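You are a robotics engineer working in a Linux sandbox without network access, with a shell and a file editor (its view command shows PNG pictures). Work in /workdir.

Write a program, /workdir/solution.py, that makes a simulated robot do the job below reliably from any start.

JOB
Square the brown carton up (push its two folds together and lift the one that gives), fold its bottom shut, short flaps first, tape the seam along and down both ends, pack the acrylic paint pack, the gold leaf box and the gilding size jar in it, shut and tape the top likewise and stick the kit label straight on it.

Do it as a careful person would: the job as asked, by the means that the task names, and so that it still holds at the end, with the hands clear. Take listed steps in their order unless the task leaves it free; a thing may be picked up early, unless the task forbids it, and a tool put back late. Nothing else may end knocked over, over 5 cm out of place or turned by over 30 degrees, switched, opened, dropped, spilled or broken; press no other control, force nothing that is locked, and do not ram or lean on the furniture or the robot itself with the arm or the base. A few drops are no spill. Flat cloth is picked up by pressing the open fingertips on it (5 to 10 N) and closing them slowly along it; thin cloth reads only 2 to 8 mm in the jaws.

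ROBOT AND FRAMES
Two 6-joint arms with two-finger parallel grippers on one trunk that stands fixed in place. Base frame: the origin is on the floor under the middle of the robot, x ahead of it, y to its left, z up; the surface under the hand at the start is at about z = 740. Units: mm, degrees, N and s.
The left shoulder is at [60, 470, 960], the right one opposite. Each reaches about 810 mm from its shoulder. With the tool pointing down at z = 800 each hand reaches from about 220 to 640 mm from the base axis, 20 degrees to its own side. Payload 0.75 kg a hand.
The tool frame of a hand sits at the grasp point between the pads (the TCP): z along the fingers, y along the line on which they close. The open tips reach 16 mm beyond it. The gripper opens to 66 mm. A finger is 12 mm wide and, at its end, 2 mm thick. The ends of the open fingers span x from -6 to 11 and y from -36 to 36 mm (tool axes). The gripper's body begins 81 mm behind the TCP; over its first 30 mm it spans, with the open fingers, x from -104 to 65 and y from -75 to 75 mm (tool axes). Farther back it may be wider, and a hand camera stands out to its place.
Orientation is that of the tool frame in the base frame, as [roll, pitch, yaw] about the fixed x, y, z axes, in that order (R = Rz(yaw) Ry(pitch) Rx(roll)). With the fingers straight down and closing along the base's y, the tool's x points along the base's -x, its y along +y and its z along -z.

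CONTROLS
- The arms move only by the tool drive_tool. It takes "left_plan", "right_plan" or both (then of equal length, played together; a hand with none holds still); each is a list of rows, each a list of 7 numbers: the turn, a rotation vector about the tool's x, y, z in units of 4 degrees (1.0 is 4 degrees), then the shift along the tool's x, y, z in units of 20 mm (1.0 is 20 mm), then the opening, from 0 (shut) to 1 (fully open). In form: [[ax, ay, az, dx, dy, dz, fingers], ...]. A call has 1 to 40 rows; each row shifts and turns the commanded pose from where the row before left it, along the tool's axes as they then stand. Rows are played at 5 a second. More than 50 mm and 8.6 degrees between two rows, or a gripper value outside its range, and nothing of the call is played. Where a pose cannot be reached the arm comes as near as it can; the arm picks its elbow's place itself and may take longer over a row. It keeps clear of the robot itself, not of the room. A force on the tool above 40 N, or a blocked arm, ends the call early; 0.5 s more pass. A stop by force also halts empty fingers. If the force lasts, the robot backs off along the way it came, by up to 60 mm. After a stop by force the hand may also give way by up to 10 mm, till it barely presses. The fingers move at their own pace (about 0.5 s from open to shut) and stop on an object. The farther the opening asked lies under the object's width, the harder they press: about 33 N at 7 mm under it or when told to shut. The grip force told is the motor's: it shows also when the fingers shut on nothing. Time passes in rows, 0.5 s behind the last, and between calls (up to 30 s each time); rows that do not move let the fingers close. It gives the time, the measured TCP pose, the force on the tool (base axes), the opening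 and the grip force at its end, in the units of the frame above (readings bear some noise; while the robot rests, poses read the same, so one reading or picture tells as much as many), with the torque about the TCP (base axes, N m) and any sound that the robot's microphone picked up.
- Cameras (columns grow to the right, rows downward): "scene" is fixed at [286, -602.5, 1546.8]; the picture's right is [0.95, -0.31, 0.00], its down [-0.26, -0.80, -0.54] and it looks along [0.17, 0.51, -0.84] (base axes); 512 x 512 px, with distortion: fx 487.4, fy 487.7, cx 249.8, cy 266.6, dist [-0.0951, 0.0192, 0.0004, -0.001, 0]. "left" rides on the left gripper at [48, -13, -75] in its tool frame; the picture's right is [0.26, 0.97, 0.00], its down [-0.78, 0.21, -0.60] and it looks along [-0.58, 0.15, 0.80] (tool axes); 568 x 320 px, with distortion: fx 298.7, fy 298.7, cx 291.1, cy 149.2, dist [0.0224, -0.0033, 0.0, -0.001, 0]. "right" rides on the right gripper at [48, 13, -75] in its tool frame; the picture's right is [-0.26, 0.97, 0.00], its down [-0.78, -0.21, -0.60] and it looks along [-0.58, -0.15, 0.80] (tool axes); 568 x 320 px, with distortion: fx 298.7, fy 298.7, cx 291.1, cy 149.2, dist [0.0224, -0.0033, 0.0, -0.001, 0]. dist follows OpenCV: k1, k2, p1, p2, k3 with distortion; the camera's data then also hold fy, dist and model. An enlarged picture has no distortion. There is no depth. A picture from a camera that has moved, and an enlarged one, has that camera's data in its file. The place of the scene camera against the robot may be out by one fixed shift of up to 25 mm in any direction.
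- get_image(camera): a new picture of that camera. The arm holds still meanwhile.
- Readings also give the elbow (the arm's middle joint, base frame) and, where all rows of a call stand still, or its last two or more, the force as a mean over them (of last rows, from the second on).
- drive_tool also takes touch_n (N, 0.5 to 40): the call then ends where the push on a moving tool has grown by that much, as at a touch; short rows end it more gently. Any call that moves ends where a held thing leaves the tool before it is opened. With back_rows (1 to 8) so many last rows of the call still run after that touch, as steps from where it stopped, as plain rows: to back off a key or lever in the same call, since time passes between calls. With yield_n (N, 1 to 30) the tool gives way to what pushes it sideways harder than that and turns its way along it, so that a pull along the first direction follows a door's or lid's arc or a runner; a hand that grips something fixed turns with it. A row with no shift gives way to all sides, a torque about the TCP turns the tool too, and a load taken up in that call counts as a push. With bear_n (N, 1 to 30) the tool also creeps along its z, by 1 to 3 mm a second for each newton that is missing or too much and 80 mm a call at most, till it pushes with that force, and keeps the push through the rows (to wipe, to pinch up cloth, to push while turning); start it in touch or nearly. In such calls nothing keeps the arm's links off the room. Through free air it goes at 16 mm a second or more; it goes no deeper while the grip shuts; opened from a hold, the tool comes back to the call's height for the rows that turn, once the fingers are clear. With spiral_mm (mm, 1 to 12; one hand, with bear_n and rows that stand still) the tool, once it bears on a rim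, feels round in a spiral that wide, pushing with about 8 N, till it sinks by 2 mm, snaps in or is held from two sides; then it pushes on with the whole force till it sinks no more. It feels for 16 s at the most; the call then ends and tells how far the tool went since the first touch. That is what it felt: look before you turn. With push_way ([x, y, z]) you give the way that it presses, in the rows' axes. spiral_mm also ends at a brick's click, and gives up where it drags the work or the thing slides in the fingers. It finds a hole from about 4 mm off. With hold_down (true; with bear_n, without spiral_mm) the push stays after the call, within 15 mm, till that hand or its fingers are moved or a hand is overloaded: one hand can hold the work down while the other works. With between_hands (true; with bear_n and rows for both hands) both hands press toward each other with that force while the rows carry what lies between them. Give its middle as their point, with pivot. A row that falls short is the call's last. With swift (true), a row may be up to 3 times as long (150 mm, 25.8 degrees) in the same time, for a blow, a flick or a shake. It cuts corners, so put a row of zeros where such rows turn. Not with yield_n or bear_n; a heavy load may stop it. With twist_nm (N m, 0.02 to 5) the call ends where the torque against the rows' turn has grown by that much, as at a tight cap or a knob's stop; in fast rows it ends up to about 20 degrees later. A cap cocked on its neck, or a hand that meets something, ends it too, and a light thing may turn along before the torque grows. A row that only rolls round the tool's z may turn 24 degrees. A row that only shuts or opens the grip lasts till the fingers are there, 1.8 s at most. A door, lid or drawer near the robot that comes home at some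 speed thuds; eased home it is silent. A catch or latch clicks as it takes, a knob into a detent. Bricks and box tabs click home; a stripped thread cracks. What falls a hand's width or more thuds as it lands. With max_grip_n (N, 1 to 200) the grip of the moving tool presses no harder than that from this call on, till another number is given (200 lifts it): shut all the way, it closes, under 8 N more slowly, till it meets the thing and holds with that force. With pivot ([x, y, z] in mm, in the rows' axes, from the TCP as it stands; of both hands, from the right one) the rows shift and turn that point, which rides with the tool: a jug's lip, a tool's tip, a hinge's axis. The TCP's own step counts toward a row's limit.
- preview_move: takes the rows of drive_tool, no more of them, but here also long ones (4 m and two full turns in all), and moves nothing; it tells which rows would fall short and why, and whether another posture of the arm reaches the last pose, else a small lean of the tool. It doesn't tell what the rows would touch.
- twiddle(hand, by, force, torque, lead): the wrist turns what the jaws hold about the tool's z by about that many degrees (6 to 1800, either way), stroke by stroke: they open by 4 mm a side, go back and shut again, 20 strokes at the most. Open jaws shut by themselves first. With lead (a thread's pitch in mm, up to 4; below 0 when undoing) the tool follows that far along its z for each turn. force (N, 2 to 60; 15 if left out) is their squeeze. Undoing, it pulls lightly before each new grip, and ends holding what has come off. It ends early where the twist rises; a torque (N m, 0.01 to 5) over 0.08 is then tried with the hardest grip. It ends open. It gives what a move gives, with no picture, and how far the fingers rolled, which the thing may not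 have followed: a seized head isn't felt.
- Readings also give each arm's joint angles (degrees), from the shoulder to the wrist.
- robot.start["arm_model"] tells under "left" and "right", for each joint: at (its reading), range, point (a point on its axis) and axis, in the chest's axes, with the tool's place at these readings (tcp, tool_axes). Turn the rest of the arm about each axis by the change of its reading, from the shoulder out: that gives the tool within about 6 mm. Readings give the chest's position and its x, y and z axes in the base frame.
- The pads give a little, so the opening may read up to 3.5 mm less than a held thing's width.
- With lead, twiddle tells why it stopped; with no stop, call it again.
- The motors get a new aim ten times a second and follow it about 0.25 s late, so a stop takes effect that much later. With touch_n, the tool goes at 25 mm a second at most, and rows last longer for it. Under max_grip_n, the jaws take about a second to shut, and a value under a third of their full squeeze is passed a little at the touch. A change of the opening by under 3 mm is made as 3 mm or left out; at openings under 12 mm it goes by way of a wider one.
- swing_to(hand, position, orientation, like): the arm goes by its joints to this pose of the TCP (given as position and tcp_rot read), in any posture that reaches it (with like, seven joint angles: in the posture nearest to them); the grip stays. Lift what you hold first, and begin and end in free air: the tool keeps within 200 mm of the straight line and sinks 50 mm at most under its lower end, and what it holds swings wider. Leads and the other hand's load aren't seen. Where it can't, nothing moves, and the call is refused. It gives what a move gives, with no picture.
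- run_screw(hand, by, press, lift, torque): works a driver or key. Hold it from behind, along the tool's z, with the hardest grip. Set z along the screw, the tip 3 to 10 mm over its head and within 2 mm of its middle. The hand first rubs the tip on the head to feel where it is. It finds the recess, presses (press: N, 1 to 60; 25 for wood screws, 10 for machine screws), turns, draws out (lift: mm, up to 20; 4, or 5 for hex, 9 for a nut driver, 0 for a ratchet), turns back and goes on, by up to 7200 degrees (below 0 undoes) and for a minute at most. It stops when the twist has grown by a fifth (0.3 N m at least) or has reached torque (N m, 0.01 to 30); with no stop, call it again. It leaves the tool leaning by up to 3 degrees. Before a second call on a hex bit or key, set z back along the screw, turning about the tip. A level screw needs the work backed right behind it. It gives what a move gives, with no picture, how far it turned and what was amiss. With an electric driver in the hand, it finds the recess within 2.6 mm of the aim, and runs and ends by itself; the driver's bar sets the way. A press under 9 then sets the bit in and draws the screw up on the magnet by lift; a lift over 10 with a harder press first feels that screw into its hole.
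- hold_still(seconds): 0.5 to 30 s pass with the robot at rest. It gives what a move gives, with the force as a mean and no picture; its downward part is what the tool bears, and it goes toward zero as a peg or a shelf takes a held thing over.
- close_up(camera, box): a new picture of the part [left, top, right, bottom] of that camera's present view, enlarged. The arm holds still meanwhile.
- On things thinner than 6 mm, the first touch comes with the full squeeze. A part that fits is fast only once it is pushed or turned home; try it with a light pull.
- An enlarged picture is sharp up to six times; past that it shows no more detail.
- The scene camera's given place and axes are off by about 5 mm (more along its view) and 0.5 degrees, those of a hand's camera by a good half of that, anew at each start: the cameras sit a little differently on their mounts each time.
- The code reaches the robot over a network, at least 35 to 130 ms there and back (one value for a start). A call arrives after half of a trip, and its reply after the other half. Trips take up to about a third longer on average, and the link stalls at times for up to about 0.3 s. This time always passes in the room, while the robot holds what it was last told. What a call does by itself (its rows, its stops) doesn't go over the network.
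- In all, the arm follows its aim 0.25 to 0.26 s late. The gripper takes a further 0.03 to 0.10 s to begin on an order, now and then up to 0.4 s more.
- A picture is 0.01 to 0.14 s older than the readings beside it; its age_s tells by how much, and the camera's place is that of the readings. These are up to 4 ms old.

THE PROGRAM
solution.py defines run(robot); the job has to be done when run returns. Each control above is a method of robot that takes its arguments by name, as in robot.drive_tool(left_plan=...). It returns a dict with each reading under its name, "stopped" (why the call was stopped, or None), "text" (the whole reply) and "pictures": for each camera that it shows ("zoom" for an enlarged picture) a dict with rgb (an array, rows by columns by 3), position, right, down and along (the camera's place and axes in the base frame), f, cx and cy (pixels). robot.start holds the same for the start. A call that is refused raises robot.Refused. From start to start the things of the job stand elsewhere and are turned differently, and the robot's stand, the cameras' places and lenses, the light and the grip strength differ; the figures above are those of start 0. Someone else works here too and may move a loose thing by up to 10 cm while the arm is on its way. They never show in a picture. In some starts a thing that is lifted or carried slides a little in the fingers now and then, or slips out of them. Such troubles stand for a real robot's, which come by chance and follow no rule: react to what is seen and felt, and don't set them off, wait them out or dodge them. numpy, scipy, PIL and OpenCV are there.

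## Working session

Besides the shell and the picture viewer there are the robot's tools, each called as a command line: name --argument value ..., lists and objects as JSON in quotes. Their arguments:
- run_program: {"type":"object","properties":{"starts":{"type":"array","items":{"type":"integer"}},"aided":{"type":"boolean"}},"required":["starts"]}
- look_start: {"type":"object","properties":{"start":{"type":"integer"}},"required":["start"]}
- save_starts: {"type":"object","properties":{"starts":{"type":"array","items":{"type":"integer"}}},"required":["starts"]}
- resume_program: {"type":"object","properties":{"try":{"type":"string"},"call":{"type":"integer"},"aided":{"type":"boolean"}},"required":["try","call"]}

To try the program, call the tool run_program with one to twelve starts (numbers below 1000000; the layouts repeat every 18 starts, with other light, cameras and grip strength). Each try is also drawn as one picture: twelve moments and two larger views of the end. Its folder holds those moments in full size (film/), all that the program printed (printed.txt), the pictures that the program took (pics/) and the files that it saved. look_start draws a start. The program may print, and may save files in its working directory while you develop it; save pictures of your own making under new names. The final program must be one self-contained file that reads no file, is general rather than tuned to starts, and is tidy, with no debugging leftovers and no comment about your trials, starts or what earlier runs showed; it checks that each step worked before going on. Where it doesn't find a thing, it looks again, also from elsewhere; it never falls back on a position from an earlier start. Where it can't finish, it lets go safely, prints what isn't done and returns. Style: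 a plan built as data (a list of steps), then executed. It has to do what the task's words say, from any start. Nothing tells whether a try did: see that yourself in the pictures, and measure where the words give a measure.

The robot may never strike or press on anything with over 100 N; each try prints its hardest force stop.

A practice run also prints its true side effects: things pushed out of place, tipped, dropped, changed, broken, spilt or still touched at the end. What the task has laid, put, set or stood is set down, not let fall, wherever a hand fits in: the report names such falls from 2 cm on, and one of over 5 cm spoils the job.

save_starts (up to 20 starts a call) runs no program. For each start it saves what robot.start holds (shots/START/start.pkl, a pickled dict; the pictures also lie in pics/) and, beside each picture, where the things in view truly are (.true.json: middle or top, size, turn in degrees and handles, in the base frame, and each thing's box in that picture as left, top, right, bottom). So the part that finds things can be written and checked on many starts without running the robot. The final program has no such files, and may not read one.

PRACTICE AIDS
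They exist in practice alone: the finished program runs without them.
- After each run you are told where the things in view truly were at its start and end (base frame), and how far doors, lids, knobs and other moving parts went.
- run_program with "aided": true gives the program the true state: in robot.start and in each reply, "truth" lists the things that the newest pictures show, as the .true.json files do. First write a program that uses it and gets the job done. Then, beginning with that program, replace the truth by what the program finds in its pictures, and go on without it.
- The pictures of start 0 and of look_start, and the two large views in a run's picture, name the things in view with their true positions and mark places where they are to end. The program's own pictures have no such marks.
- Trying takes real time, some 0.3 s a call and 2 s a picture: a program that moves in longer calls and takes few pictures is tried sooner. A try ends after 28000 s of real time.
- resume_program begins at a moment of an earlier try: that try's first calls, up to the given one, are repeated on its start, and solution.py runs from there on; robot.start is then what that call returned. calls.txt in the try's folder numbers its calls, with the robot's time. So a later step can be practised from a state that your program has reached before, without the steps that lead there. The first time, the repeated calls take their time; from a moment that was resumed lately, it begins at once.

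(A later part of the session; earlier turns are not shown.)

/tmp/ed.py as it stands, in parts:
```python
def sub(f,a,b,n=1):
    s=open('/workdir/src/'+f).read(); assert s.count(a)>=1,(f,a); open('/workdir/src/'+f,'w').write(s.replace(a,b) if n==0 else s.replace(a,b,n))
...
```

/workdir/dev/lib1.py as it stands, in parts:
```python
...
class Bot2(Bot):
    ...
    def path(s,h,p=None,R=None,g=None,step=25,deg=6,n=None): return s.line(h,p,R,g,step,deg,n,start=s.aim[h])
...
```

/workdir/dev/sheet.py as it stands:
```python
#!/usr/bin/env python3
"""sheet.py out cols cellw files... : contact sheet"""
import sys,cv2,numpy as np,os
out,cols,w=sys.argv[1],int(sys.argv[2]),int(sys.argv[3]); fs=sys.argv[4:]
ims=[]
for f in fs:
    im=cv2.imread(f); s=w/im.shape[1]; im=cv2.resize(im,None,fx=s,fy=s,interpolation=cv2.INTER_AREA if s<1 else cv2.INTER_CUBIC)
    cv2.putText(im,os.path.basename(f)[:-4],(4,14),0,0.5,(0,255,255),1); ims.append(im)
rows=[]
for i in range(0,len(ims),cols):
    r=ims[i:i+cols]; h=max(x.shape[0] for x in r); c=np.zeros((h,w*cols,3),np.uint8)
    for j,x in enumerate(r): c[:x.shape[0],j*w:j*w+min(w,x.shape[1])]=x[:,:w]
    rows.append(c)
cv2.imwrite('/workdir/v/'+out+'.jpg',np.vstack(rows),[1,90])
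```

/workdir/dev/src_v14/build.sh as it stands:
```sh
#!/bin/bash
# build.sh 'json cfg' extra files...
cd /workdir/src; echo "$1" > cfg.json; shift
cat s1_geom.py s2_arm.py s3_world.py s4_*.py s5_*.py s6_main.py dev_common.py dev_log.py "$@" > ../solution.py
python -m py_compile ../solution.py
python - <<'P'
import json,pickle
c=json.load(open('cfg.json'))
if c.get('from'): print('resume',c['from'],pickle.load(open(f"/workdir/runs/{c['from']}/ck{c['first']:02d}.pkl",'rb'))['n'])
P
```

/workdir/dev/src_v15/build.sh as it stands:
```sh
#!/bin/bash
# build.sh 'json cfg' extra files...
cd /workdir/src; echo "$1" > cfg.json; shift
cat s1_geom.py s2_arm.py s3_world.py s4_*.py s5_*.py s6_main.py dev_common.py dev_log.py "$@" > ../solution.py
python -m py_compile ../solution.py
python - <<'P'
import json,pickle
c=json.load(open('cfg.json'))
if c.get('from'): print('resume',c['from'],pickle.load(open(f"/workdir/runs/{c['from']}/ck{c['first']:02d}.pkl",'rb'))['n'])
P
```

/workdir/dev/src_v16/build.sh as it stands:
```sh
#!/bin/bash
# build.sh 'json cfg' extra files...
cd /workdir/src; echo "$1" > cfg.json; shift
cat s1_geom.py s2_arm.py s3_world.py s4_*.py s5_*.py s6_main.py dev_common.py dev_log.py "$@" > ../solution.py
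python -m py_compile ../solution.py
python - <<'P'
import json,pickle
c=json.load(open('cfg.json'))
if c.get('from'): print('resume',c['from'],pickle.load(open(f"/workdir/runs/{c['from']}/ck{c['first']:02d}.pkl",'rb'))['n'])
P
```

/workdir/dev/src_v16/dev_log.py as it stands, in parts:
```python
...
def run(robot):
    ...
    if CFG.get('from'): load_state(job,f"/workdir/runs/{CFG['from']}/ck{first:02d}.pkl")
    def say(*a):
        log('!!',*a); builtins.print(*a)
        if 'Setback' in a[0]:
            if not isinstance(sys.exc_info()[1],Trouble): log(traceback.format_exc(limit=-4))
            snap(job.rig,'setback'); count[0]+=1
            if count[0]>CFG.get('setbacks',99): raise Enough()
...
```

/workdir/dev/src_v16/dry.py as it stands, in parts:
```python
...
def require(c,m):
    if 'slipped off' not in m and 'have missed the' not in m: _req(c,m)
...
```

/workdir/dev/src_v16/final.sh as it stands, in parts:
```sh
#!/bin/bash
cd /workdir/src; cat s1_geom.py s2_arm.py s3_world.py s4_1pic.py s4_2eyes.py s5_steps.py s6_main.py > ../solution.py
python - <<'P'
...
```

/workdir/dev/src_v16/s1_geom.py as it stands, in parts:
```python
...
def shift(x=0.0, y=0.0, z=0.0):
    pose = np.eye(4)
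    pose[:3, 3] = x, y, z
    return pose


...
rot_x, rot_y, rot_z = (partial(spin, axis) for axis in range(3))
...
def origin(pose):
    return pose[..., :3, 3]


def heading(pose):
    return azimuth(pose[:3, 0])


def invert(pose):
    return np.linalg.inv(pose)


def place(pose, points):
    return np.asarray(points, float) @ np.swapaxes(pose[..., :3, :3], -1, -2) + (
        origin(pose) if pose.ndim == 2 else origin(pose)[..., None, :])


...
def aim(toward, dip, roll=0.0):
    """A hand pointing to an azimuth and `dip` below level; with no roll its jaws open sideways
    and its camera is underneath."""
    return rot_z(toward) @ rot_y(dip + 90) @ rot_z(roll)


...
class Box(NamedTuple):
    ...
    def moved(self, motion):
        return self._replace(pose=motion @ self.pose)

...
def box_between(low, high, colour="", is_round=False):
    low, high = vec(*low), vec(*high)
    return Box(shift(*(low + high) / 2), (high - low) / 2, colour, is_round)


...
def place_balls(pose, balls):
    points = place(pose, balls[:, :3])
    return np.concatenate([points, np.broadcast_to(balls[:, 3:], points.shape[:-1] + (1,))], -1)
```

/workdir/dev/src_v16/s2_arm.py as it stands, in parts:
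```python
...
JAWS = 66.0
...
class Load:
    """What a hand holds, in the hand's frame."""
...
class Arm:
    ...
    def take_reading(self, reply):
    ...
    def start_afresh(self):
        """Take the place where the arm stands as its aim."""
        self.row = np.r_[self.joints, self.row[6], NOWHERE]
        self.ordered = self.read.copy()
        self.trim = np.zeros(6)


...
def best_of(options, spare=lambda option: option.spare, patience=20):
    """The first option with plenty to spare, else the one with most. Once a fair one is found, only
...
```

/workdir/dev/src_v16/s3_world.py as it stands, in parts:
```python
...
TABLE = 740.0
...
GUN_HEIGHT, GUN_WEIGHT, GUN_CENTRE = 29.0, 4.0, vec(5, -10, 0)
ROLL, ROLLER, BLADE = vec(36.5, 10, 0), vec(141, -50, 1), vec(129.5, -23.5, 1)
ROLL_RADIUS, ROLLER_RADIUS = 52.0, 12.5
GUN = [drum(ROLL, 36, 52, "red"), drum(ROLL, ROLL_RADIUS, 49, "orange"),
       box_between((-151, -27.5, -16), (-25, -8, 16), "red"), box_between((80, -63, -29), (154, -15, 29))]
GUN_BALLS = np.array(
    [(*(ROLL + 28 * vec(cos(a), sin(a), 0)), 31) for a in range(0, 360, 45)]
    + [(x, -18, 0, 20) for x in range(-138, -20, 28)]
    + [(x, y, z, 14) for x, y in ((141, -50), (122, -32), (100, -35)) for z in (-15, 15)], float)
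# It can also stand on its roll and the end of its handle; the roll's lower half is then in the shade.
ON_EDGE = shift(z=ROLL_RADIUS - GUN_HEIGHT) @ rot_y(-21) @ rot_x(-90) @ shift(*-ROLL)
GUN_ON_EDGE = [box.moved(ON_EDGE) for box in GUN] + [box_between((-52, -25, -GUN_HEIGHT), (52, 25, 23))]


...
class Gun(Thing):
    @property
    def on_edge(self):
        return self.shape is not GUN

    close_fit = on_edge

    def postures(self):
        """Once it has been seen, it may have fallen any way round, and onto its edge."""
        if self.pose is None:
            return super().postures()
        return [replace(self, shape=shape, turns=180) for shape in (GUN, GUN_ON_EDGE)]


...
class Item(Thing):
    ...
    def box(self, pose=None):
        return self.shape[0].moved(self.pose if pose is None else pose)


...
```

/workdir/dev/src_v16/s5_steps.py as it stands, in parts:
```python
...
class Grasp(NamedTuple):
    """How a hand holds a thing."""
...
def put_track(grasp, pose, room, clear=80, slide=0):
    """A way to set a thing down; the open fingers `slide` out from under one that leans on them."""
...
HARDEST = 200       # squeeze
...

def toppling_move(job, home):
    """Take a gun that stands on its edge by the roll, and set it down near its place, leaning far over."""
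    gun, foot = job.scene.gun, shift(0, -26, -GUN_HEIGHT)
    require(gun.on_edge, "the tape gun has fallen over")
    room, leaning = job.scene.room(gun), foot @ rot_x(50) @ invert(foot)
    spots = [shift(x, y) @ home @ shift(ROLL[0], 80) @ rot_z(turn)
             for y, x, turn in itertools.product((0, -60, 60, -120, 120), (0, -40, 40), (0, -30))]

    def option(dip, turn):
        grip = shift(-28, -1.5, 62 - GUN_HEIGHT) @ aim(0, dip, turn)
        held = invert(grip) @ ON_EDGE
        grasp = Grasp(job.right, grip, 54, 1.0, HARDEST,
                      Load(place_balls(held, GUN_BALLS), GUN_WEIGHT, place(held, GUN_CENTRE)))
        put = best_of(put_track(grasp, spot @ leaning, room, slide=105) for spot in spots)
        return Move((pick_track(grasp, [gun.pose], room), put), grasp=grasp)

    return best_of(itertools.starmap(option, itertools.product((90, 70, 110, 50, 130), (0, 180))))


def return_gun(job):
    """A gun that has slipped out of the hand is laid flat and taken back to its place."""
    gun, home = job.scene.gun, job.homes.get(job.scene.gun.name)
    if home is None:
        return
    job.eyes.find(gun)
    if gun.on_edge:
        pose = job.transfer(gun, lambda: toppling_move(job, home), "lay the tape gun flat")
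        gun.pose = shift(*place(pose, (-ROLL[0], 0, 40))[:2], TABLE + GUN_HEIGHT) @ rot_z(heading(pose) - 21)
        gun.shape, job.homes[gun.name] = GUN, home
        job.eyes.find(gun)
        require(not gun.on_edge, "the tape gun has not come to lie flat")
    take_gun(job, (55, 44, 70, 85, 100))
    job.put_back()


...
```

```bash
cd /workdir; cat /tmp/ed.py; cat > /tmp/e1.py <<'E'
import sys; sys.path.insert(0,'/tmp')
from ed import sub
sub('s3_world.py','''# It can also stand on its roll and the end of its handle; the roll's lower half is then in the shade.
ON_EDGE = shift(z=ROLL_RADIUS - GUN_HEIGHT) @ rot_y(-21) @ rot_x(-90) @ shift(*-ROLL)
GUN_ON_EDGE = [box.moved(ON_EDGE) for box in GUN] + [box_between((-52, -25, -GUN_HEIGHT), (52, 25, 23))]
''','''

def gun_on_edge(axle_height, slope, roll):
    """The gun's shape in a frame at the foot of its roll, the lower half of which is in the shade."""
    stance = shift(z=axle_height - GUN_HEIGHT) @ rot_y(-slope) @ rot_x(roll) @ shift(*-ROLL)
    shaded = box_between((-ROLL_RADIUS, -25, -GUN_HEIGHT), (ROLL_RADIUS, 25, axle_height - GUN_HEIGHT))
    return [box.moved(stance) for box in GUN] + [shaded]


# It lies flat, or it stands on the end of its handle and on either its roll or its roller.
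GUN_SHAPES = GUN, gun_on_edge(ROLL_RADIUS, 21, -90), gun_on_edge(60, 7, 90)
''')
sub('s3_world.py','''    close_fit = on_edge

''','''    close_fit = on_edge

    @property
    def stance(self):
        """The frame that it has when it lies flat, in the frame that it has now."""
        return self.shape[0].pose @ shift(*-ROLL)

''')
sub('s3_world.py','''for shape in (GUN, GUN_ON_EDGE)]''','''for shape in GUN_SHAPES]''')
sub('s5_steps.py','''def toppling_move(job, home):
    """Take a gun that stands on its edge by the roll, and set it down near its place, leaning far over."""
    gun, foot = job.scene.gun, shift(0, -26, -GUN_HEIGHT)
    require(gun.on_edge, "the tape gun has fallen over")
    room, leaning = job.scene.room(gun), foot @ rot_x(50) @ invert(foot)
    spots = [shift(x, y) @ home @ shift(ROLL[0], 80) @ rot_z(turn)
             for y, x, turn in itertools.product((0, -60, 60, -120, 120), (0, -40, 40), (0, -30))]

    def option(dip, turn):
        grip = shift(-28, -1.5, 62 - GUN_HEIGHT) @ aim(0, dip, turn)
        held = invert(grip) @ ON_EDGE
        grasp = Grasp(job.right, grip, 54, 1.0, HARDEST,
                      Load(place_balls(held, GUN_BALLS), GUN_WEIGHT, place(held, GUN_CENTRE)))
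        put = best_of(put_track(grasp, spot @ leaning, room, slide=105) for spot in spots)
''','''def tipping(gun, degrees):
    """The motion by which a gun on its edge tips toward the side on which it should lie."""
    side = gun.stance[1, 2]
    foot = shift(0, -26 * side, -GUN_HEIGHT)
    return foot @ rot_x(degrees * side) @ invert(foot)


def toppling_move(job, home):
    """Take a gun that stands on its edge by the roll, and set it down near its place, leaning far over."""
    gun = job.scene.gun
    require(gun.on_edge, "the tape gun has fallen over")
    room, side = job.scene.room(gun), gun.stance[1, 2]
    spots = [shift(x, y) @ home @ shift(ROLL[0], 80 * side) @ rot_z(turn)
             for y, x, turn in itertools.product((0, -60, 60, -120, 120), (0, -40, 40), (0, -30))]

    def option(dip, turn):
        grip = shift(*place(gun.stance, ROLL) + (-28, -1.5 * side, 10)) @ aim(0, dip, turn)
        held = invert(grip) @ gun.stance
        grasp = Grasp(job.right, grip, 54, 1.0, HARDEST,
                      Load(place_balls(held, GUN_BALLS), GUN_WEIGHT, place(held, GUN_CENTRE)))
        put = best_of(put_track(grasp, spot @ tipping(gun, LEANING), room, slide=105) for spot in spots)
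''')
sub('s5_steps.py','''        gun.pose = shift(*place(pose, (-ROLL[0], 0, 40))[:2], TABLE + GUN_HEIGHT) @ rot_z(heading(pose) - 21)
''','''        flat = pose @ tipping(gun, 90 - LEANING) @ gun.stance
        gun.pose = shift(*origin(flat)[:2], TABLE + GUN_HEIGHT) @ rot_z(heading(flat))
''')
E
python /tmp/e1.py; sed -n 788,812p src/s5_steps.py; grep -n "ON_EDGE" src/*.py
```

```text
def sub(f,a,b,n=1):
    s=open('/workdir/src/'+f).read(); assert s.count(a)>=1,(f,a); open('/workdir/src/'+f,'w').write(s.replace(a,b) if n==0 else s.replace(a,b,n))
def between(f,a,b,new):
    s=open('/workdir/src/'+f).read(); i=s.index(a); j=s.index(b,i) if b else len(s); open('/workdir/src/'+f,'w').write(s[:i]+new+s[j:])
    job.play("leave", *move.tracks)


# ---------------------------------------------------------------------------- taping

# Angles between fingers and handle: for taping, and once the gun has sagged against the palm.
GUN_DIPS, SAGGED_DIP = (45.0, 50.0, 55.0), 33.0
TAB = 36.0      # how far down each end the roller goes


def gun_grip(dip):
    """The hand in the gun's frame. The pads' middle is on the handle's axis, or else the gun
    would swivel whenever it yields in the jaws."""
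    return shift(-40, -18, 0) @ aim(0, dip, 180) @ shift(z=PADS)


def gun_grasp(arm, dip):
    sagged, gun = invert(gun_grip(SAGGED_DIP)), invert(gun_grip(dip))
    load = Load(np.vstack([place_balls(each, GUN_BALLS) for each in (sagged, gun)]),
                GUN_WEIGHT, place(gun, GUN_CENTRE), place(gun, ROLLER))
    return Grasp(arm, gun_grip(dip), 21.8, .55, HARDEST, load)


def stroke_legs(carton, dip, bite):
    """The gun's nose is laid against the near wall, which undoes any sag. The roller then goes up
```

```bash
cd /workdir; python - <<'E'
import sys; sys.path.insert(0,'/tmp')
from ed import sub
sub('s5_steps.py','''TAB = 36.0      # how far down each end the roller goes
''','''TAB = 36.0      # how far down each end the roller goes
LEANING = 50.0  # at which a gun on its edge is let go, to lie flat
''')
E
cd src; ./build.sh '{"rec":1,"setbacks":4,"upto":10}'; cd ..; sed -n 312,322p runs/122_start4039/calls.txt
```

```text
312 701.7 s drive_tool
313 704.6 s drive_tool
314 707.1 s drive_tool
315 709.2 s drive_tool
316 709.3 s close_up
317 709.4 s get_image
318 709.5 s get_image
319 714.4 s drive_tool
320 714.4 s get_image
321 714.5 s close_up
322 722.0 s drive_tool
```

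run_program --starts '[4039]'

```text
start 4039: the program ran to its end; ended at 788 s after 357 calls; force stops 0; side effects: none; picture: runs/123_start4039/film.png
truly, at the start (base frame, mm): acrylic paint pack middle [398.0, 305.0, 754.0], turned -95.0 degrees; brown carton inside top [478.0, -11.0, 818.0], turned -97.0 degrees; gold leaf box middle [350.0, 167.0, 756.0], turned -64.0 degrees; gilding size jar middle [547.0, 320.0, 760.0], turned -120.0 degrees; kit label middle [585.0, 182.0, 815.0], turned -67.0 degrees; brown carton back bottom flap middle [415.0, -154.0, 751.0], turned to 0.0 degrees (shut 90.0, open 0.0); brown carton front bottom flap middle [434.0, -5.0, 742.0], turned to 0.0 degrees (shut 90.0, open 0.0); brown carton left bottom flap middle [441.0, 24.0, 748.0], turned to 0.0 degrees (shut 90.0, open 0.0); brown carton back wall middle [503.0, -165.0, 751.0], turned to 178.0 degrees (shut 90.0, open 0.0); brown carton right wall middle [499.0, -195.0, 744.0], turned to 2.0 degrees (shut 90.0, open 0.0); brown carton left wall middle [526.0, 14.0, 748.0], turned to 2.0 degrees (shut 90.0, open 0.0); label feeder middle [609.0, 193.0, 777.0], turned -67.0 degrees; brown carton back top flap middle [591.0, -176.0, 751.0], turned to 0.0 degrees (shut 90.0, open 0.0); brown carton front top flap middle [610.0, -27.0, 742.0], turned to 0.0 degrees (shut 90.0, open 0.0); brown carton left top flap middle [610.0, 3.0, 748.0], turned to 0.0 degrees (shut 90.0, open 0.0); red tape gun middle [497.0, -381.0, 769.0], turned -1.0 degrees
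truly, at the end (base frame, mm): brown carton middle [322.0, -191.0, 866.0], turned -53.0 degrees; acrylic paint pack middle [398.0, 305.0, 754.0], turned -95.0 degrees; brown carton inside top [383.0, -145.0, 911.0], turned -53.0 degrees; gold leaf box middle [327.0, 458.0, 756.0], turned 90.0 degrees; gilding size jar middle [547.0, 320.0, 760.0], turned -120.0 degrees; kit label middle [585.0, 182.0, 815.0], turned -67.0 degrees; brown carton right bottom flap middle [427.0, -201.0, 913.0], turned to 90.0 degrees (shut 90.0, open 0.0); brown carton right wall middle [449.0, -232.0, 866.0], turned to 87.9 degrees (shut 90.0, open 0.0); brown carton left wall middle [320.0, -61.0, 866.0], turned to 87.9 degrees (shut 90.0, open 0.0); brown carton left bottom flap middle [342.0, -93.0, 913.0], turned to 90.0 degrees (shut 90.0, open 0.0); brown carton back bottom flap middle [417.0, -126.0, 917.0], turned to 90.3 degrees (shut 90.0, open 0.0); brown carton front bottom flap middle [352.0, -168.0, 917.0], turned to 90.2 degrees (shut 90.0, open 0.0); brown carton right top flap middle [449.0, -232.0, 782.0], turned to -0.0 degrees (shut 90.0, open 0.0); brown carton left top flap middle [320.0, -61.0, 782.0], turned to 0.0 degrees (shut 90.0, open 0.0); red tape gun middle [503.0, -384.0, 769.0], turned -7.0 degrees; brown carton back wall middle [448.0, -103.0, 866.0], turned to 92.1 degrees (shut 90.0, open 0.0)
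truly, parts that move: brown carton back bottom flap turns from 90 (shut) to 0 (open) degrees: 0 at the start, 0 to 90.3 on the way, 90.3 at the end; brown carton front bottom flap turns from 90 (shut) to 0 (open) degrees: 0 at the start, -0.2 to 90.3 on the way, 90.2 at the end; brown carton left bottom flap turns from 90 (shut) to 0 (open) degrees: 0 at the start, 0 to 121.1 on the way, 90 at the end; brown carton back wall turns from 90 (shut) to 0 (open) degrees: 178 at the start, 47.2 to 178 on the way, 92.1 at the end; brown carton right wall turns from 90 (shut) to 0 (open) degrees: 2 at the start, 2 to 132.8 on the way, 87.9 at the end; brown carton left wall turns from 90 (shut) to 0 (open) degrees: 2 at the start, 2 to 132.8 on the way, 87.9 at the end; brown carton back top flap turns from 90 (shut) to 0 (open) degrees: 0 at the start, -1.4 to 1.7 on the way, 0.7 at the end; brown carton front top flap turns from 90 (shut) to 0 (open) degrees: 0 at the start, -1.1 to 1 on the way, -0.7 at the end
```

```bash
cd /workdir; python - <<'E'
import sys; sys.path.insert(0,'/tmp')
from ed import sub
sub('dev_log.py','''    def say(*a):''','''    if 'prepare' in globals(): prepare(job,robot)
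    def say(*a):''')
E
cat > dev/p1.py <<'E'

def prepare(job,robot):
    for a in job.rig.arms:
        a.take_reading(robot.start); a.row[6]=a.width/JAWS; a.start_afresh()
    job.homes['tape gun']=job.scene.gun.pose
E
cd src; ./build.sh '{"rec":1,"setbacks":3,"from":"123_start4039","first":9,"upto":10,"snap":["in","shut","lift","down","open","leave"],"zoom":[200,180,460,440],"mute":[]}' ../dev/p1.py
```

```text
resume 123_start4039 357
```

resume_program --try "122_start4039" --call 315

```text
start 4039: the program ran to its end; ended at 882 s after 94 calls; force stops 0; side effects: none; picture: runs/124_start4039/film.png
truly, at the start (base frame, mm): acrylic paint pack middle [398.0, 305.0, 754.0], turned -95.0 degrees; brown carton inside top [478.0, -11.0, 818.0], turned -97.0 degrees; gold leaf box middle [350.0, 167.0, 756.0], turned -64.0 degrees; gilding size jar middle [547.0, 320.0, 760.0], turned -120.0 degrees; kit label middle [585.0, 182.0, 815.0], turned -67.0 degrees; brown carton back bottom flap middle [415.0, -154.0, 751.0], turned to 0.0 degrees (shut 90.0, open 0.0); brown carton front bottom flap middle [434.0, -5.0, 742.0], turned to 0.0 degrees (shut 90.0, open 0.0); brown carton left bottom flap middle [441.0, 24.0, 748.0], turned to 0.0 degrees (shut 90.0, open 0.0); brown carton back wall middle [503.0, -165.0, 751.0], turned to 178.0 degrees (shut 90.0, open 0.0); brown carton right wall middle [499.0, -195.0, 744.0], turned to 2.0 degrees (shut 90.0, open 0.0); brown carton left wall middle [526.0, 14.0, 748.0], turned to 2.0 degrees (shut 90.0, open 0.0); label feeder middle [609.0, 193.0, 777.0], turned -67.0 degrees; brown carton back top flap middle [591.0, -176.0, 751.0], turned to 0.0 degrees (shut 90.0, open 0.0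); brown carton front top flap middle [610.0, -27.0, 742.0], turned to 0.0 degrees (shut 90.0, open 0.0); brown carton left top flap middle [610.0, 3.0, 748.0], turned to 0.0 degrees (shut 90.0, open 0.0); red tape gun middle [497.0, -381.0, 769.0], turned -1.0 degrees
truly, at the end (base frame, mm): brown carton middle [317.0, -191.0, 866.0], turned -55.0 degrees; acrylic paint pack middle [398.0, 305.0, 754.0], turned -95.0 degrees; brown carton inside top [380.0, -147.0, 911.0], turned -55.0 degrees; gold leaf box middle [326.0, 460.0, 756.0], turned 90.0 degrees; gilding size jar middle [547.0, 320.0, 760.0], turned -120.0 degrees; kit label middle [585.0, 182.0, 815.0], turned -67.0 degrees; red tape gun middle [502.0, -381.0, 769.0], turned -5.0 degrees; brown carton right wall middle [443.0, -237.0, 866.0], turned to 87.4 degrees (shut 90.0, open 0.0); brown carton right top flap middle [443.0, -237.0, 782.0], turned to -0.0 degrees (shut 90.0, open 0.0); brown carton right bottom flap middle [423.0, -205.0, 913.0], turned to 90.0 degrees (shut 90.0, open 0.0); label feeder middle [609.0, 193.0, 777.0], turned -67.0 degrees; brown carton front bottom flap middle [348.0, -169.0, 917.0], turned to 90.3 degrees (shut 90.0, open 0.0); brown carton front top flap middle [317.0, -191.0, 778.0], turned to -0.1 degrees (shut 90.0, open 0.0); brown carton back bottom flap middle [415.0, -130.0, 917.0], turned to 90.3 degrees (shut 90.0, open 0.0); brown carton back wall middle [447.0, -108.0, 866.0], turned to 92.6 degrees (shut 90.0, open 0.0); brown carton back top flap middle [446.0, -108.0, 778.0], turned to 0.3 degrees (shut 90.0, open 0.0)
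truly, parts that move: brown carton back bottom flap turns from 90 (shut) to 0 (open) degrees: 0 at the start, 0 to 90.3 on the way, 90.3 at the end; brown carton front bottom flap turns from 90 (shut) to 0 (open) degrees: 0 at the start, -0.2 to 90.3 on the way, 90.3 at the end; brown carton left bottom flap turns from 90 (shut) to 0 (open) degrees: 0 at the start, 0 to 120.9 on the way, 90 at the end; brown carton back wall turns from 90 (shut) to 0 (open) degrees: 178 at the start, 46.8 to 178 on the way, 92.6 at the end; brown carton right wall turns from 90 (shut) to 0 (open) degrees: 2 at the start, 2 to 133.2 on the way, 87.4 at the end; brown carton left wall turns from 90 (shut) to 0 (open) degrees: 2 at the start, 2 to 133.2 on the way, 87.4 at the end; brown carton back top flap turns from 90 (shut) to 0 (open) degrees: 0 at the start, -1.4 to 2.8 on the way, 0.3 at the end; brown carton front top flap turns from 90 (shut) to 0 (open) degrees: 0 at the start, -2.1 to 0.8 on the way, -0.1 at the end
Setback at 'have the tape gun in its place': the tape gun has slipped
```

```bash
cd /workdir; cut -c1-200 runs/124_start4039/log.txt; python dev/sheet.py a 4 450 $(ls runs/124_start4039/snap_* | head -16)
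```

```text
== 9 have the tape gun in its place (call 357, t 0, real 583)
     357 find None [327/385 d1.3 n14 p10] tape gun [ 514.5 -427.5] 0
     386 confirm False [116/127 d1.1 n1 p2] tape gun [ 514.  -426.1] 1
     388 find None [113/128 d1.2 n2 p2] tape gun [ 513.9 -426. ] 1
     391 confirm True [116/128 d1.2 n1 p2] tape gun [ 514. -426.] 1
   394 near     r [ 487 -422  859] e[1.1 3.2 8.9] r1.1 F[2 0 3] w65.9
     395 confirm True [81/100 d1.8 n1 p2] tape gun [ 510.8 -426.2] -0
   398 in       r [ 482 -425  810] e[-0.3  0.1 -0. ] r0.5 F[2 0 3] w65.9
   400 shut     r [ 482 -425  810] e[-1.1 -0.1 -0.4] r0.3 F[-1  0  5] w53.8
   402 lift     r [ 481 -425  885] e[-2.2 -0.2 -5. ] r0.3 F[ 0  0 -9] w53.8
   405 near     r [ 509 -456  829] e[ 0.1  1.6 11.4] r1.3 F[-1  0  1] w49.8
!! Setback at 'have the tape gun in its place': the tape gun has slipped
   410 away     r [ 512 -410  861] e[-2.5  2.1 -5.2] r1.2 F[-2 -1 -4] w61.7
   411 away     l [469 209 970] e[-0.1 -1.5 29. ] r3.7 F[ 1 -2  0] w65.9
     411 find None [217/280 d0.6 n6 p2] tape gun [ 501. -449.] -7
== 9 have the tape gun in its place (call 416, t 828, real 747)
     416 find None [232/296 d0.5 n6 p2] tape gun [ 501.2 -449.2] -7
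     421 find None [232/295 d0.5 n6 p2] tape gun [ 500.9 -449.4] -7
     424 confirm True [147/202 d0.7 n1 p2] tape gun [ 500.5 -449.6] -7
   427 near     r [ 469 -461  806] e[-0.1  2.9  6.3] r0.6 F[0 0 4] w36.8
     431 confirm True [118/160 d0.8 n1 p2] tape gun [ 500.9 -449.2] -6
   434 in       r [ 466 -465  757] e[-2.8 -1.3 -2.2] r0.4 F[-4  1  6] w36.8
   436 shut     r [ 467 -463  757] e[-1.7  0.2 -2.7] r0.8 F[-4  1  5] w21.6
   438 lift     r [ 468 -467  856] e[-1.6 -3.5 -3.8] r0.5 F[  0   1 -10] w21.6
   441 near     r [ 471 -391  780] e[0.1 3.7 6.3] r1.1 F[-3  0  2] w21.6
   446 down     r [ 471 -392  760] e[-0.3  2.3 -0. ] r0.8 F[-4 -1  2] w21.6
   448 open     r [ 474 -392  762] e[3.1 2.3 2.5] r0.7 F[-5 -1  4] w31.5
   450 leave    r [ 473 -393  855] e[2.5 1.3 6.2] r1.0 F[-1 -1 -6] w31.5
end 451 {'left': 0.2, 'right': 33.5} real 811
```

View /workdir/v/a.jpg

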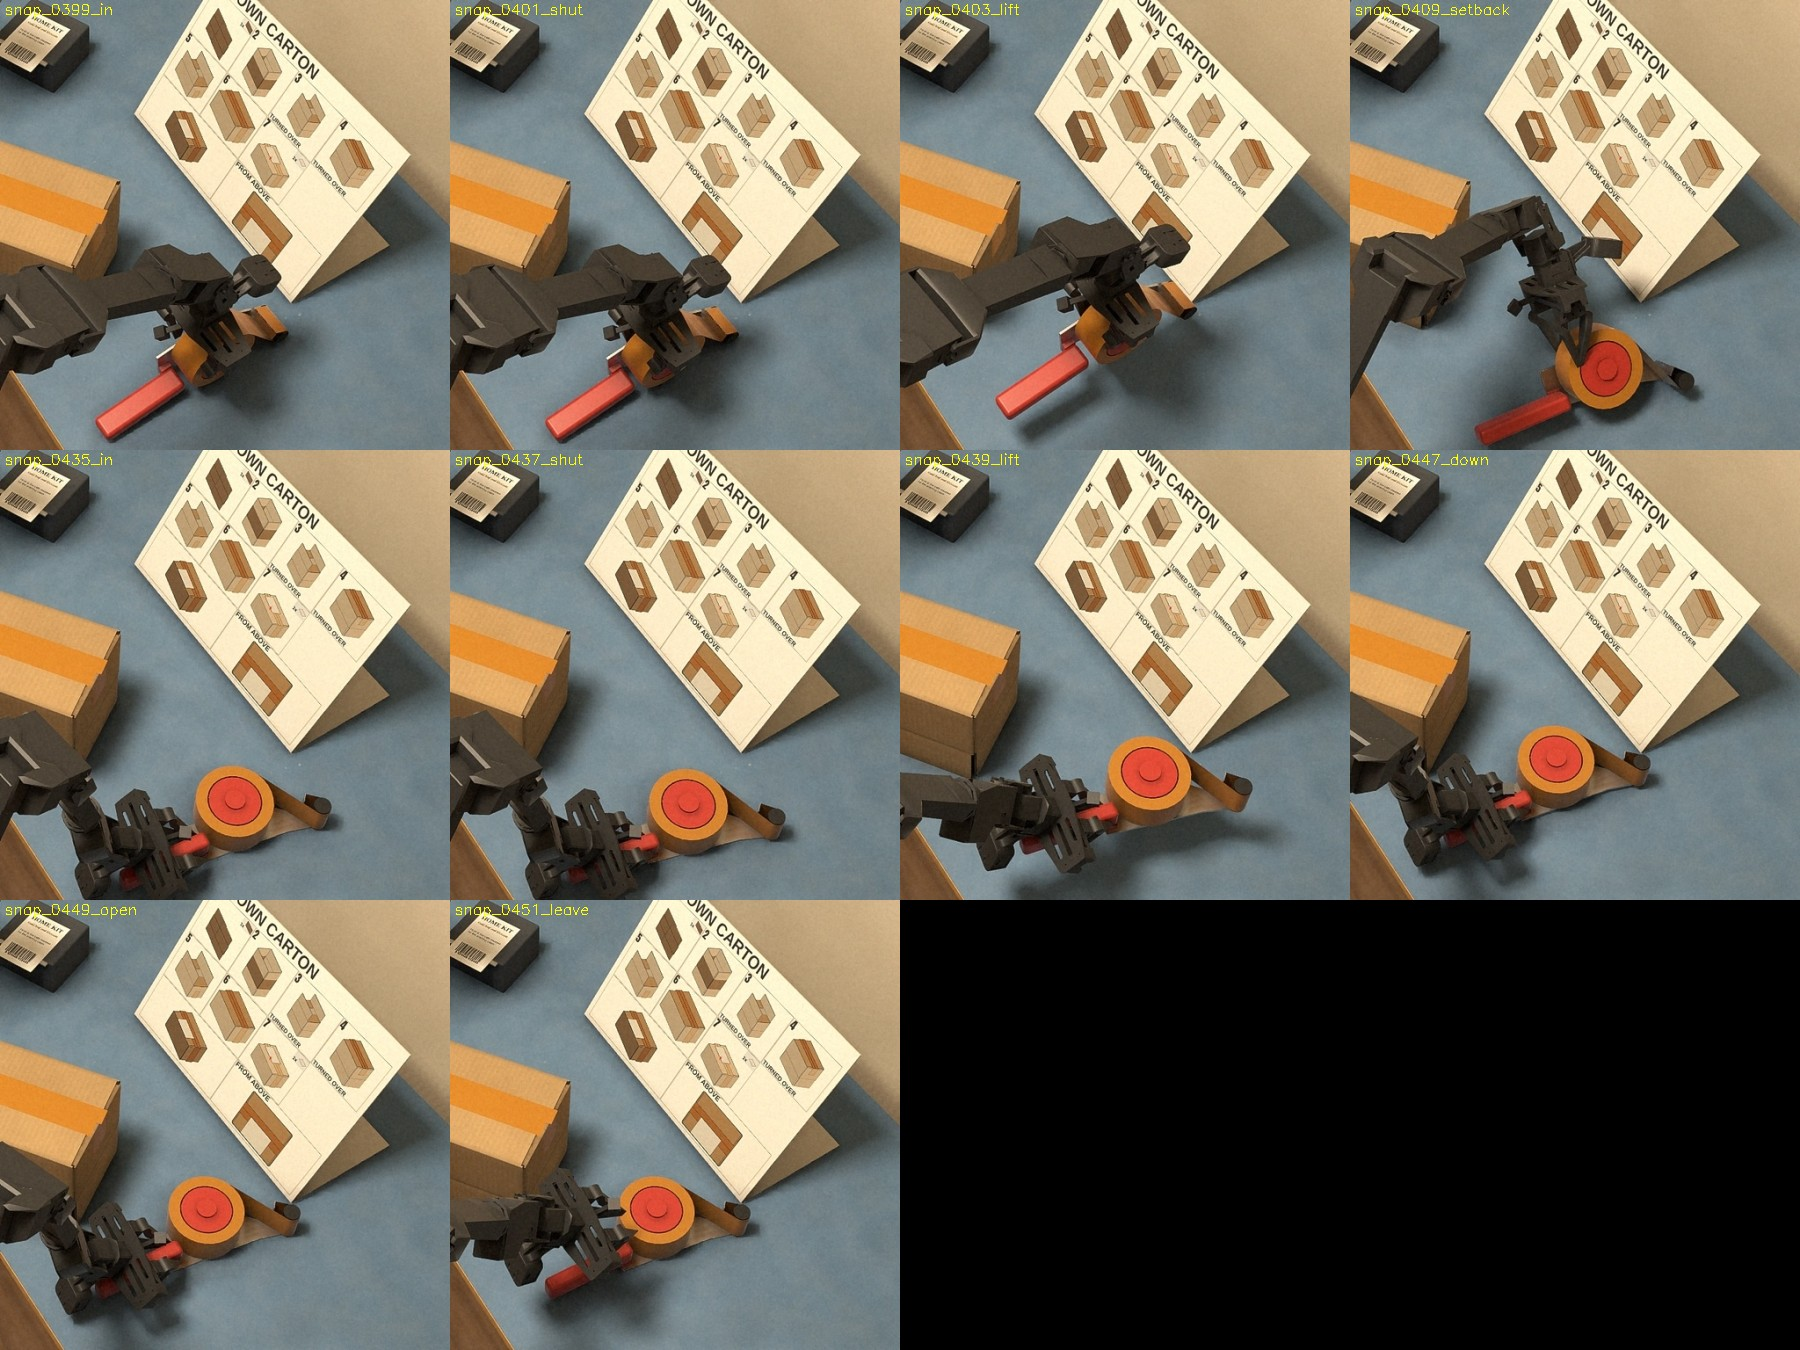

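```bash
cd /workdir; grep -h " shut \| lift " runs/1[01]*/log.txt runs/09*/log.txt 2>/dev/null | grep " r \[" | grep "w5[0-9]\.\|w4[89]\." | grep "\-[3-7][0-9][0-9]  *[78][0-9][0-9]\]" | tail -12
python - <<'E'
import sys; sys.path.insert(0,'/tmp')
from ed import sub
sub('s5_steps.py','(-28, -1.5 * side, 10))','(-28, -1.5 * side, 10 * side))')
sub('s5_steps.py','Grasp(job.right, grip, 54, 1.0','Grasp(job.right, grip, 53, 1.0')
E
cd src; ./build.sh '{"rec":1,"setbacks":3,"from":"123_start4039","first":9,"upto":10,"snap":["in","shut","lift","down","open","leave"],"zoom":[200,180,460,440],"mute":[]}' ../dev/p1.py
```

```text
   273 shut     r [ 523 -373  802] e[ 1.  -0.7 -0.3] r0.4 F[4 0 6] w54.0
   275 lift     r [ 521 -374  878] e[-1.5 -1.7 -4.3] r0.7 F[  1   0 -10] w54.0
   232 shut     r [ 584 -416  805] e[ 0.8 -1.2  3.5] r0.6 F[ 1 -1  5] w53.6
   234 lift     r [ 581 -417  876] e[-2.  -1.2 -5.8] r0.7 F[ 0  1 -9] w53.6
   271 shut     r [ 528 -393  804] e[0.2 2.3 2. ] r0.7 F[-1  0  4] w53.6
   273 lift     r [ 526 -395  879] e[-1.6  0.6 -2.8] r0.6 F[ 1  0 -9] w53.8
   360 shut     r [ 533 -340  801] e[-0.2  0.3 -0.6] r0.5 F[-1  0  4] w53.6
   362 lift     r [ 531 -342  876] e[-2.4 -1.1 -5.8] r1.0 F[  0   0 -10] w53.6
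   408 shut     r [ 559 -526  802] e[ 0.1  0.1 -0.4] r0.2 F[-1  1  5] w53.8
   410 lift     r [ 557 -526  873] e[-2.1  0.2 -8.7] r1.0 F[  0   0 -10] w53.8
   305 shut     r [ 622 -382  802] e[ 0.5  1.  -0.3] r0.6 F[9 1 6] w53.7
   307 lift     r [ 620 -382  873] e[-1.9  0.4 -9.3] r1.1 F[  1   2 -10] w53.7
resume 123_start4039 357
```

resume_program --try "122_start4039" --call 315

```text
start 4039: the program ran to its end; ended at 864 s after 84 calls; force stops 0; side effects: none; picture: runs/125_start4039/film.png
truly, at the start (base frame, mm): acrylic paint pack middle [398.0, 305.0, 754.0], turned -95.0 degrees; brown carton inside top [478.0, -11.0, 818.0], turned -97.0 degrees; gold leaf box middle [350.0, 167.0, 756.0], turned -64.0 degrees; gilding size jar middle [547.0, 320.0, 760.0], turned -120.0 degrees; kit label middle [585.0, 182.0, 815.0], turned -67.0 degrees; brown carton back bottom flap middle [415.0, -154.0, 751.0], turned to 0.0 degrees (shut 90.0, open 0.0); brown carton front bottom flap middle [434.0, -5.0, 742.0], turned to 0.0 degrees (shut 90.0, open 0.0); brown carton left bottom flap middle [441.0, 24.0, 748.0], turned to 0.0 degrees (shut 90.0, open 0.0); brown carton back wall middle [503.0, -165.0, 751.0], turned to 178.0 degrees (shut 90.0, open 0.0); brown carton right wall middle [499.0, -195.0, 744.0], turned to 2.0 degrees (shut 90.0, open 0.0); brown carton left wall middle [526.0, 14.0, 748.0], turned to 2.0 degrees (shut 90.0, open 0.0); label feeder middle [609.0, 193.0, 777.0], turned -67.0 degrees; brown carton back top flap middle [591.0, -176.0, 751.0], turned to 0.0 degrees (shut 90.0, open 0.0); brown carton front top flap middle [610.0, -27.0, 742.0], turned to 0.0 degrees (shut 90.0, open 0.0); brown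 carton left top flap middle [610.0, 3.0, 748.0], turned to 0.0 degrees (shut 90.0, open 0.0); red tape gun middle [497.0, -381.0, 769.0], turned -1.0 degrees
truly, at the end (base frame, mm): brown carton middle [317.0, -191.0, 866.0], turned -55.0 degrees; acrylic paint pack middle [398.0, 305.0, 754.0], turned -95.0 degrees; brown carton inside top [380.0, -147.0, 911.0], turned -55.0 degrees; gold leaf box middle [326.0, 460.0, 756.0], turned 90.0 degrees; gilding size jar middle [547.0, 320.0, 760.0], turned -120.0 degrees; kit label middle [585.0, 182.0, 815.0], turned -67.0 degrees; red tape gun middle [501.0, -383.0, 769.0], turned -7.0 degrees; brown carton right wall middle [443.0, -237.0, 866.0], turned to 87.4 degrees (shut 90.0, open 0.0); brown carton right top flap middle [443.0, -237.0, 782.0], turned to -0.0 degrees (shut 90.0, open 0.0); brown carton right bottom flap middle [423.0, -205.0, 913.0], turned to 90.0 degrees (shut 90.0, open 0.0); label feeder middle [609.0, 193.0, 777.0], turned -67.0 degrees; brown carton front bottom flap middle [348.0, -169.0, 917.0], turned to 90.3 degrees (shut 90.0, open 0.0); brown carton front top flap middle [317.0, -191.0, 778.0], turned to -0.1 degrees (shut 90.0, open 0.0); brown carton back bottom flap middle [415.0, -130.0, 917.0], turned to 90.3 degrees (shut 90.0, open 0.0); brown carton back wall middle [447.0, -108.0, 866.0], turned to 92.6 degrees (shut 90.0, open 0.0); brown carton back top flap middle [446.0, -108.0, 778.0], turned to 0.3 degrees (shut 90.0, open 0.0)
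truly, parts that move: brown carton back bottom flap turns from 90 (shut) to 0 (open) degrees: 0 at the start, 0 to 90.3 on the way, 90.3 at the end; brown carton front bottom flap turns from 90 (shut) to 0 (open) degrees: 0 at the start, 0 to 90.3 on the way, 90.3 at the end; brown carton left bottom flap turns from 90 (shut) to 0 (open) degrees: 0 at the start, 0 to 90 on the way, 90 at the end; brown carton back wall turns from 90 (shut) to 0 (open) degrees: 178 at the start, 92.6 to 178 on the way, 92.6 at the end; brown carton right wall turns from 90 (shut) to 0 (open) degrees: 2 at the start, 2 to 87.4 on the way, 87.4 at the end; brown carton left wall turns from 90 (shut) to 0 (open) degrees: 2 at the start, 2 to 87.4 on the way, 87.4 at the end; brown carton back top flap turns from 90 (shut) to 0 (open) degrees: 0 at the start, 0 to 0.3 on the way, 0.3 at the end; brown carton front top flap turns from 90 (shut) to 0 (open) degrees: 0 at the start, -0.1 to 0 on the way, -0.1 at the end
```

```bash
cd /workdir; cut -c1-200 runs/125_start4039/log.txt; python dev/sheet.py a 3 450 $(ls runs/125_start4039/snap_* | head -6)
```

```text
== 9 have the tape gun in its place (call 357, t 0, real 1)
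     357 find None [327/389 d1.3 n14 p10] tape gun [ 515.3 -427.9] 0
     386 confirm True [103/115 d1.6 n1 p2] tape gun [ 513.6 -425.9] 1
   389 near     r [ 488 -423  839] e[0.8 3.5 9. ] r1.2 F[1 1 4] w65.9
     391 confirm True [76/90 d2.0 n1 p2] tape gun [ 513.3 -426. ] -0
   394 in       r [ 487 -427  792] e[ 1.7 -2.   1.9] r0.3 F[ 2 -1  3] w65.9
   396 shut     r [ 487 -426  791] e[ 1.7 -1.6  1.4] r0.3 F[ 3 -1  7] w53.8
   398 lift     r [ 484 -426  866] e[-0.8 -1.6 -3.5] r0.8 F[ 0 -1 -9] w53.8
   401 near     r [ 506 -470  812] e[-1.8  2.8  7. ] r0.2 F[-5 -2 -1] w53.8
   405 down     r [ 506 -473  792] e[-1.  -0.5  0. ] r0.6 F[-9 -2  0] w53.8
   407 open     r [ 518 -396  860] e[ 0.9 -3.   1.9] r0.6 F[-11  -6   1] w63.2
   409 leave    r [ 517 -393  951] e[ 0.4 -0.3  2.7] r0.4 F[ 0 -1 -5] w63.2
     410 find None [243/305 d0.5 n6 p2] tape gun [ 513.2 -447.7] -2
     416 confirm True [151/204 d0.7 n1 p2] tape gun [ 513.6 -447.7] -2
   419 near     r [ 484 -461  806] e[1.1 3.3 6.6] r1.0 F[0 1 4] w35.9
     423 confirm True [121/170 d0.8 n1 p2] tape gun [ 513.4 -447.7] -1
   426 in       r [ 483 -464  763] e[0.3 1.  3.3] r0.4 F[-4 -2  6] w35.9
   428 shut     r [ 484 -460  762] e[1.  4.2 3.1] r0.8 F[-4  0  4] w21.6
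   430 lift     r [ 480 -463  859] e[-2.8  2.  -0.5] r0.5 F[ 0  0 -9] w21.6
   433 near     r [ 470 -391  777] e[-1.3  3.4  4.1] r1.0 F[-5 -1  2] w21.6
   436 down     r [ 474 -394  762] e[2.8 1.1 1.9] r0.2 F[-5 -1  4] w21.6
   438 open     r [ 475 -394  761] e[3.8 1.2 2.2] r0.5 F[-4 -2  4] w31.7
   440 leave    r [ 473 -394  856] e[2.5 1.2 6.5] r1.1 F[-1  0 -5] w31.7
end 441 {'left': 0.2, 'right': 33.4} real 195
```

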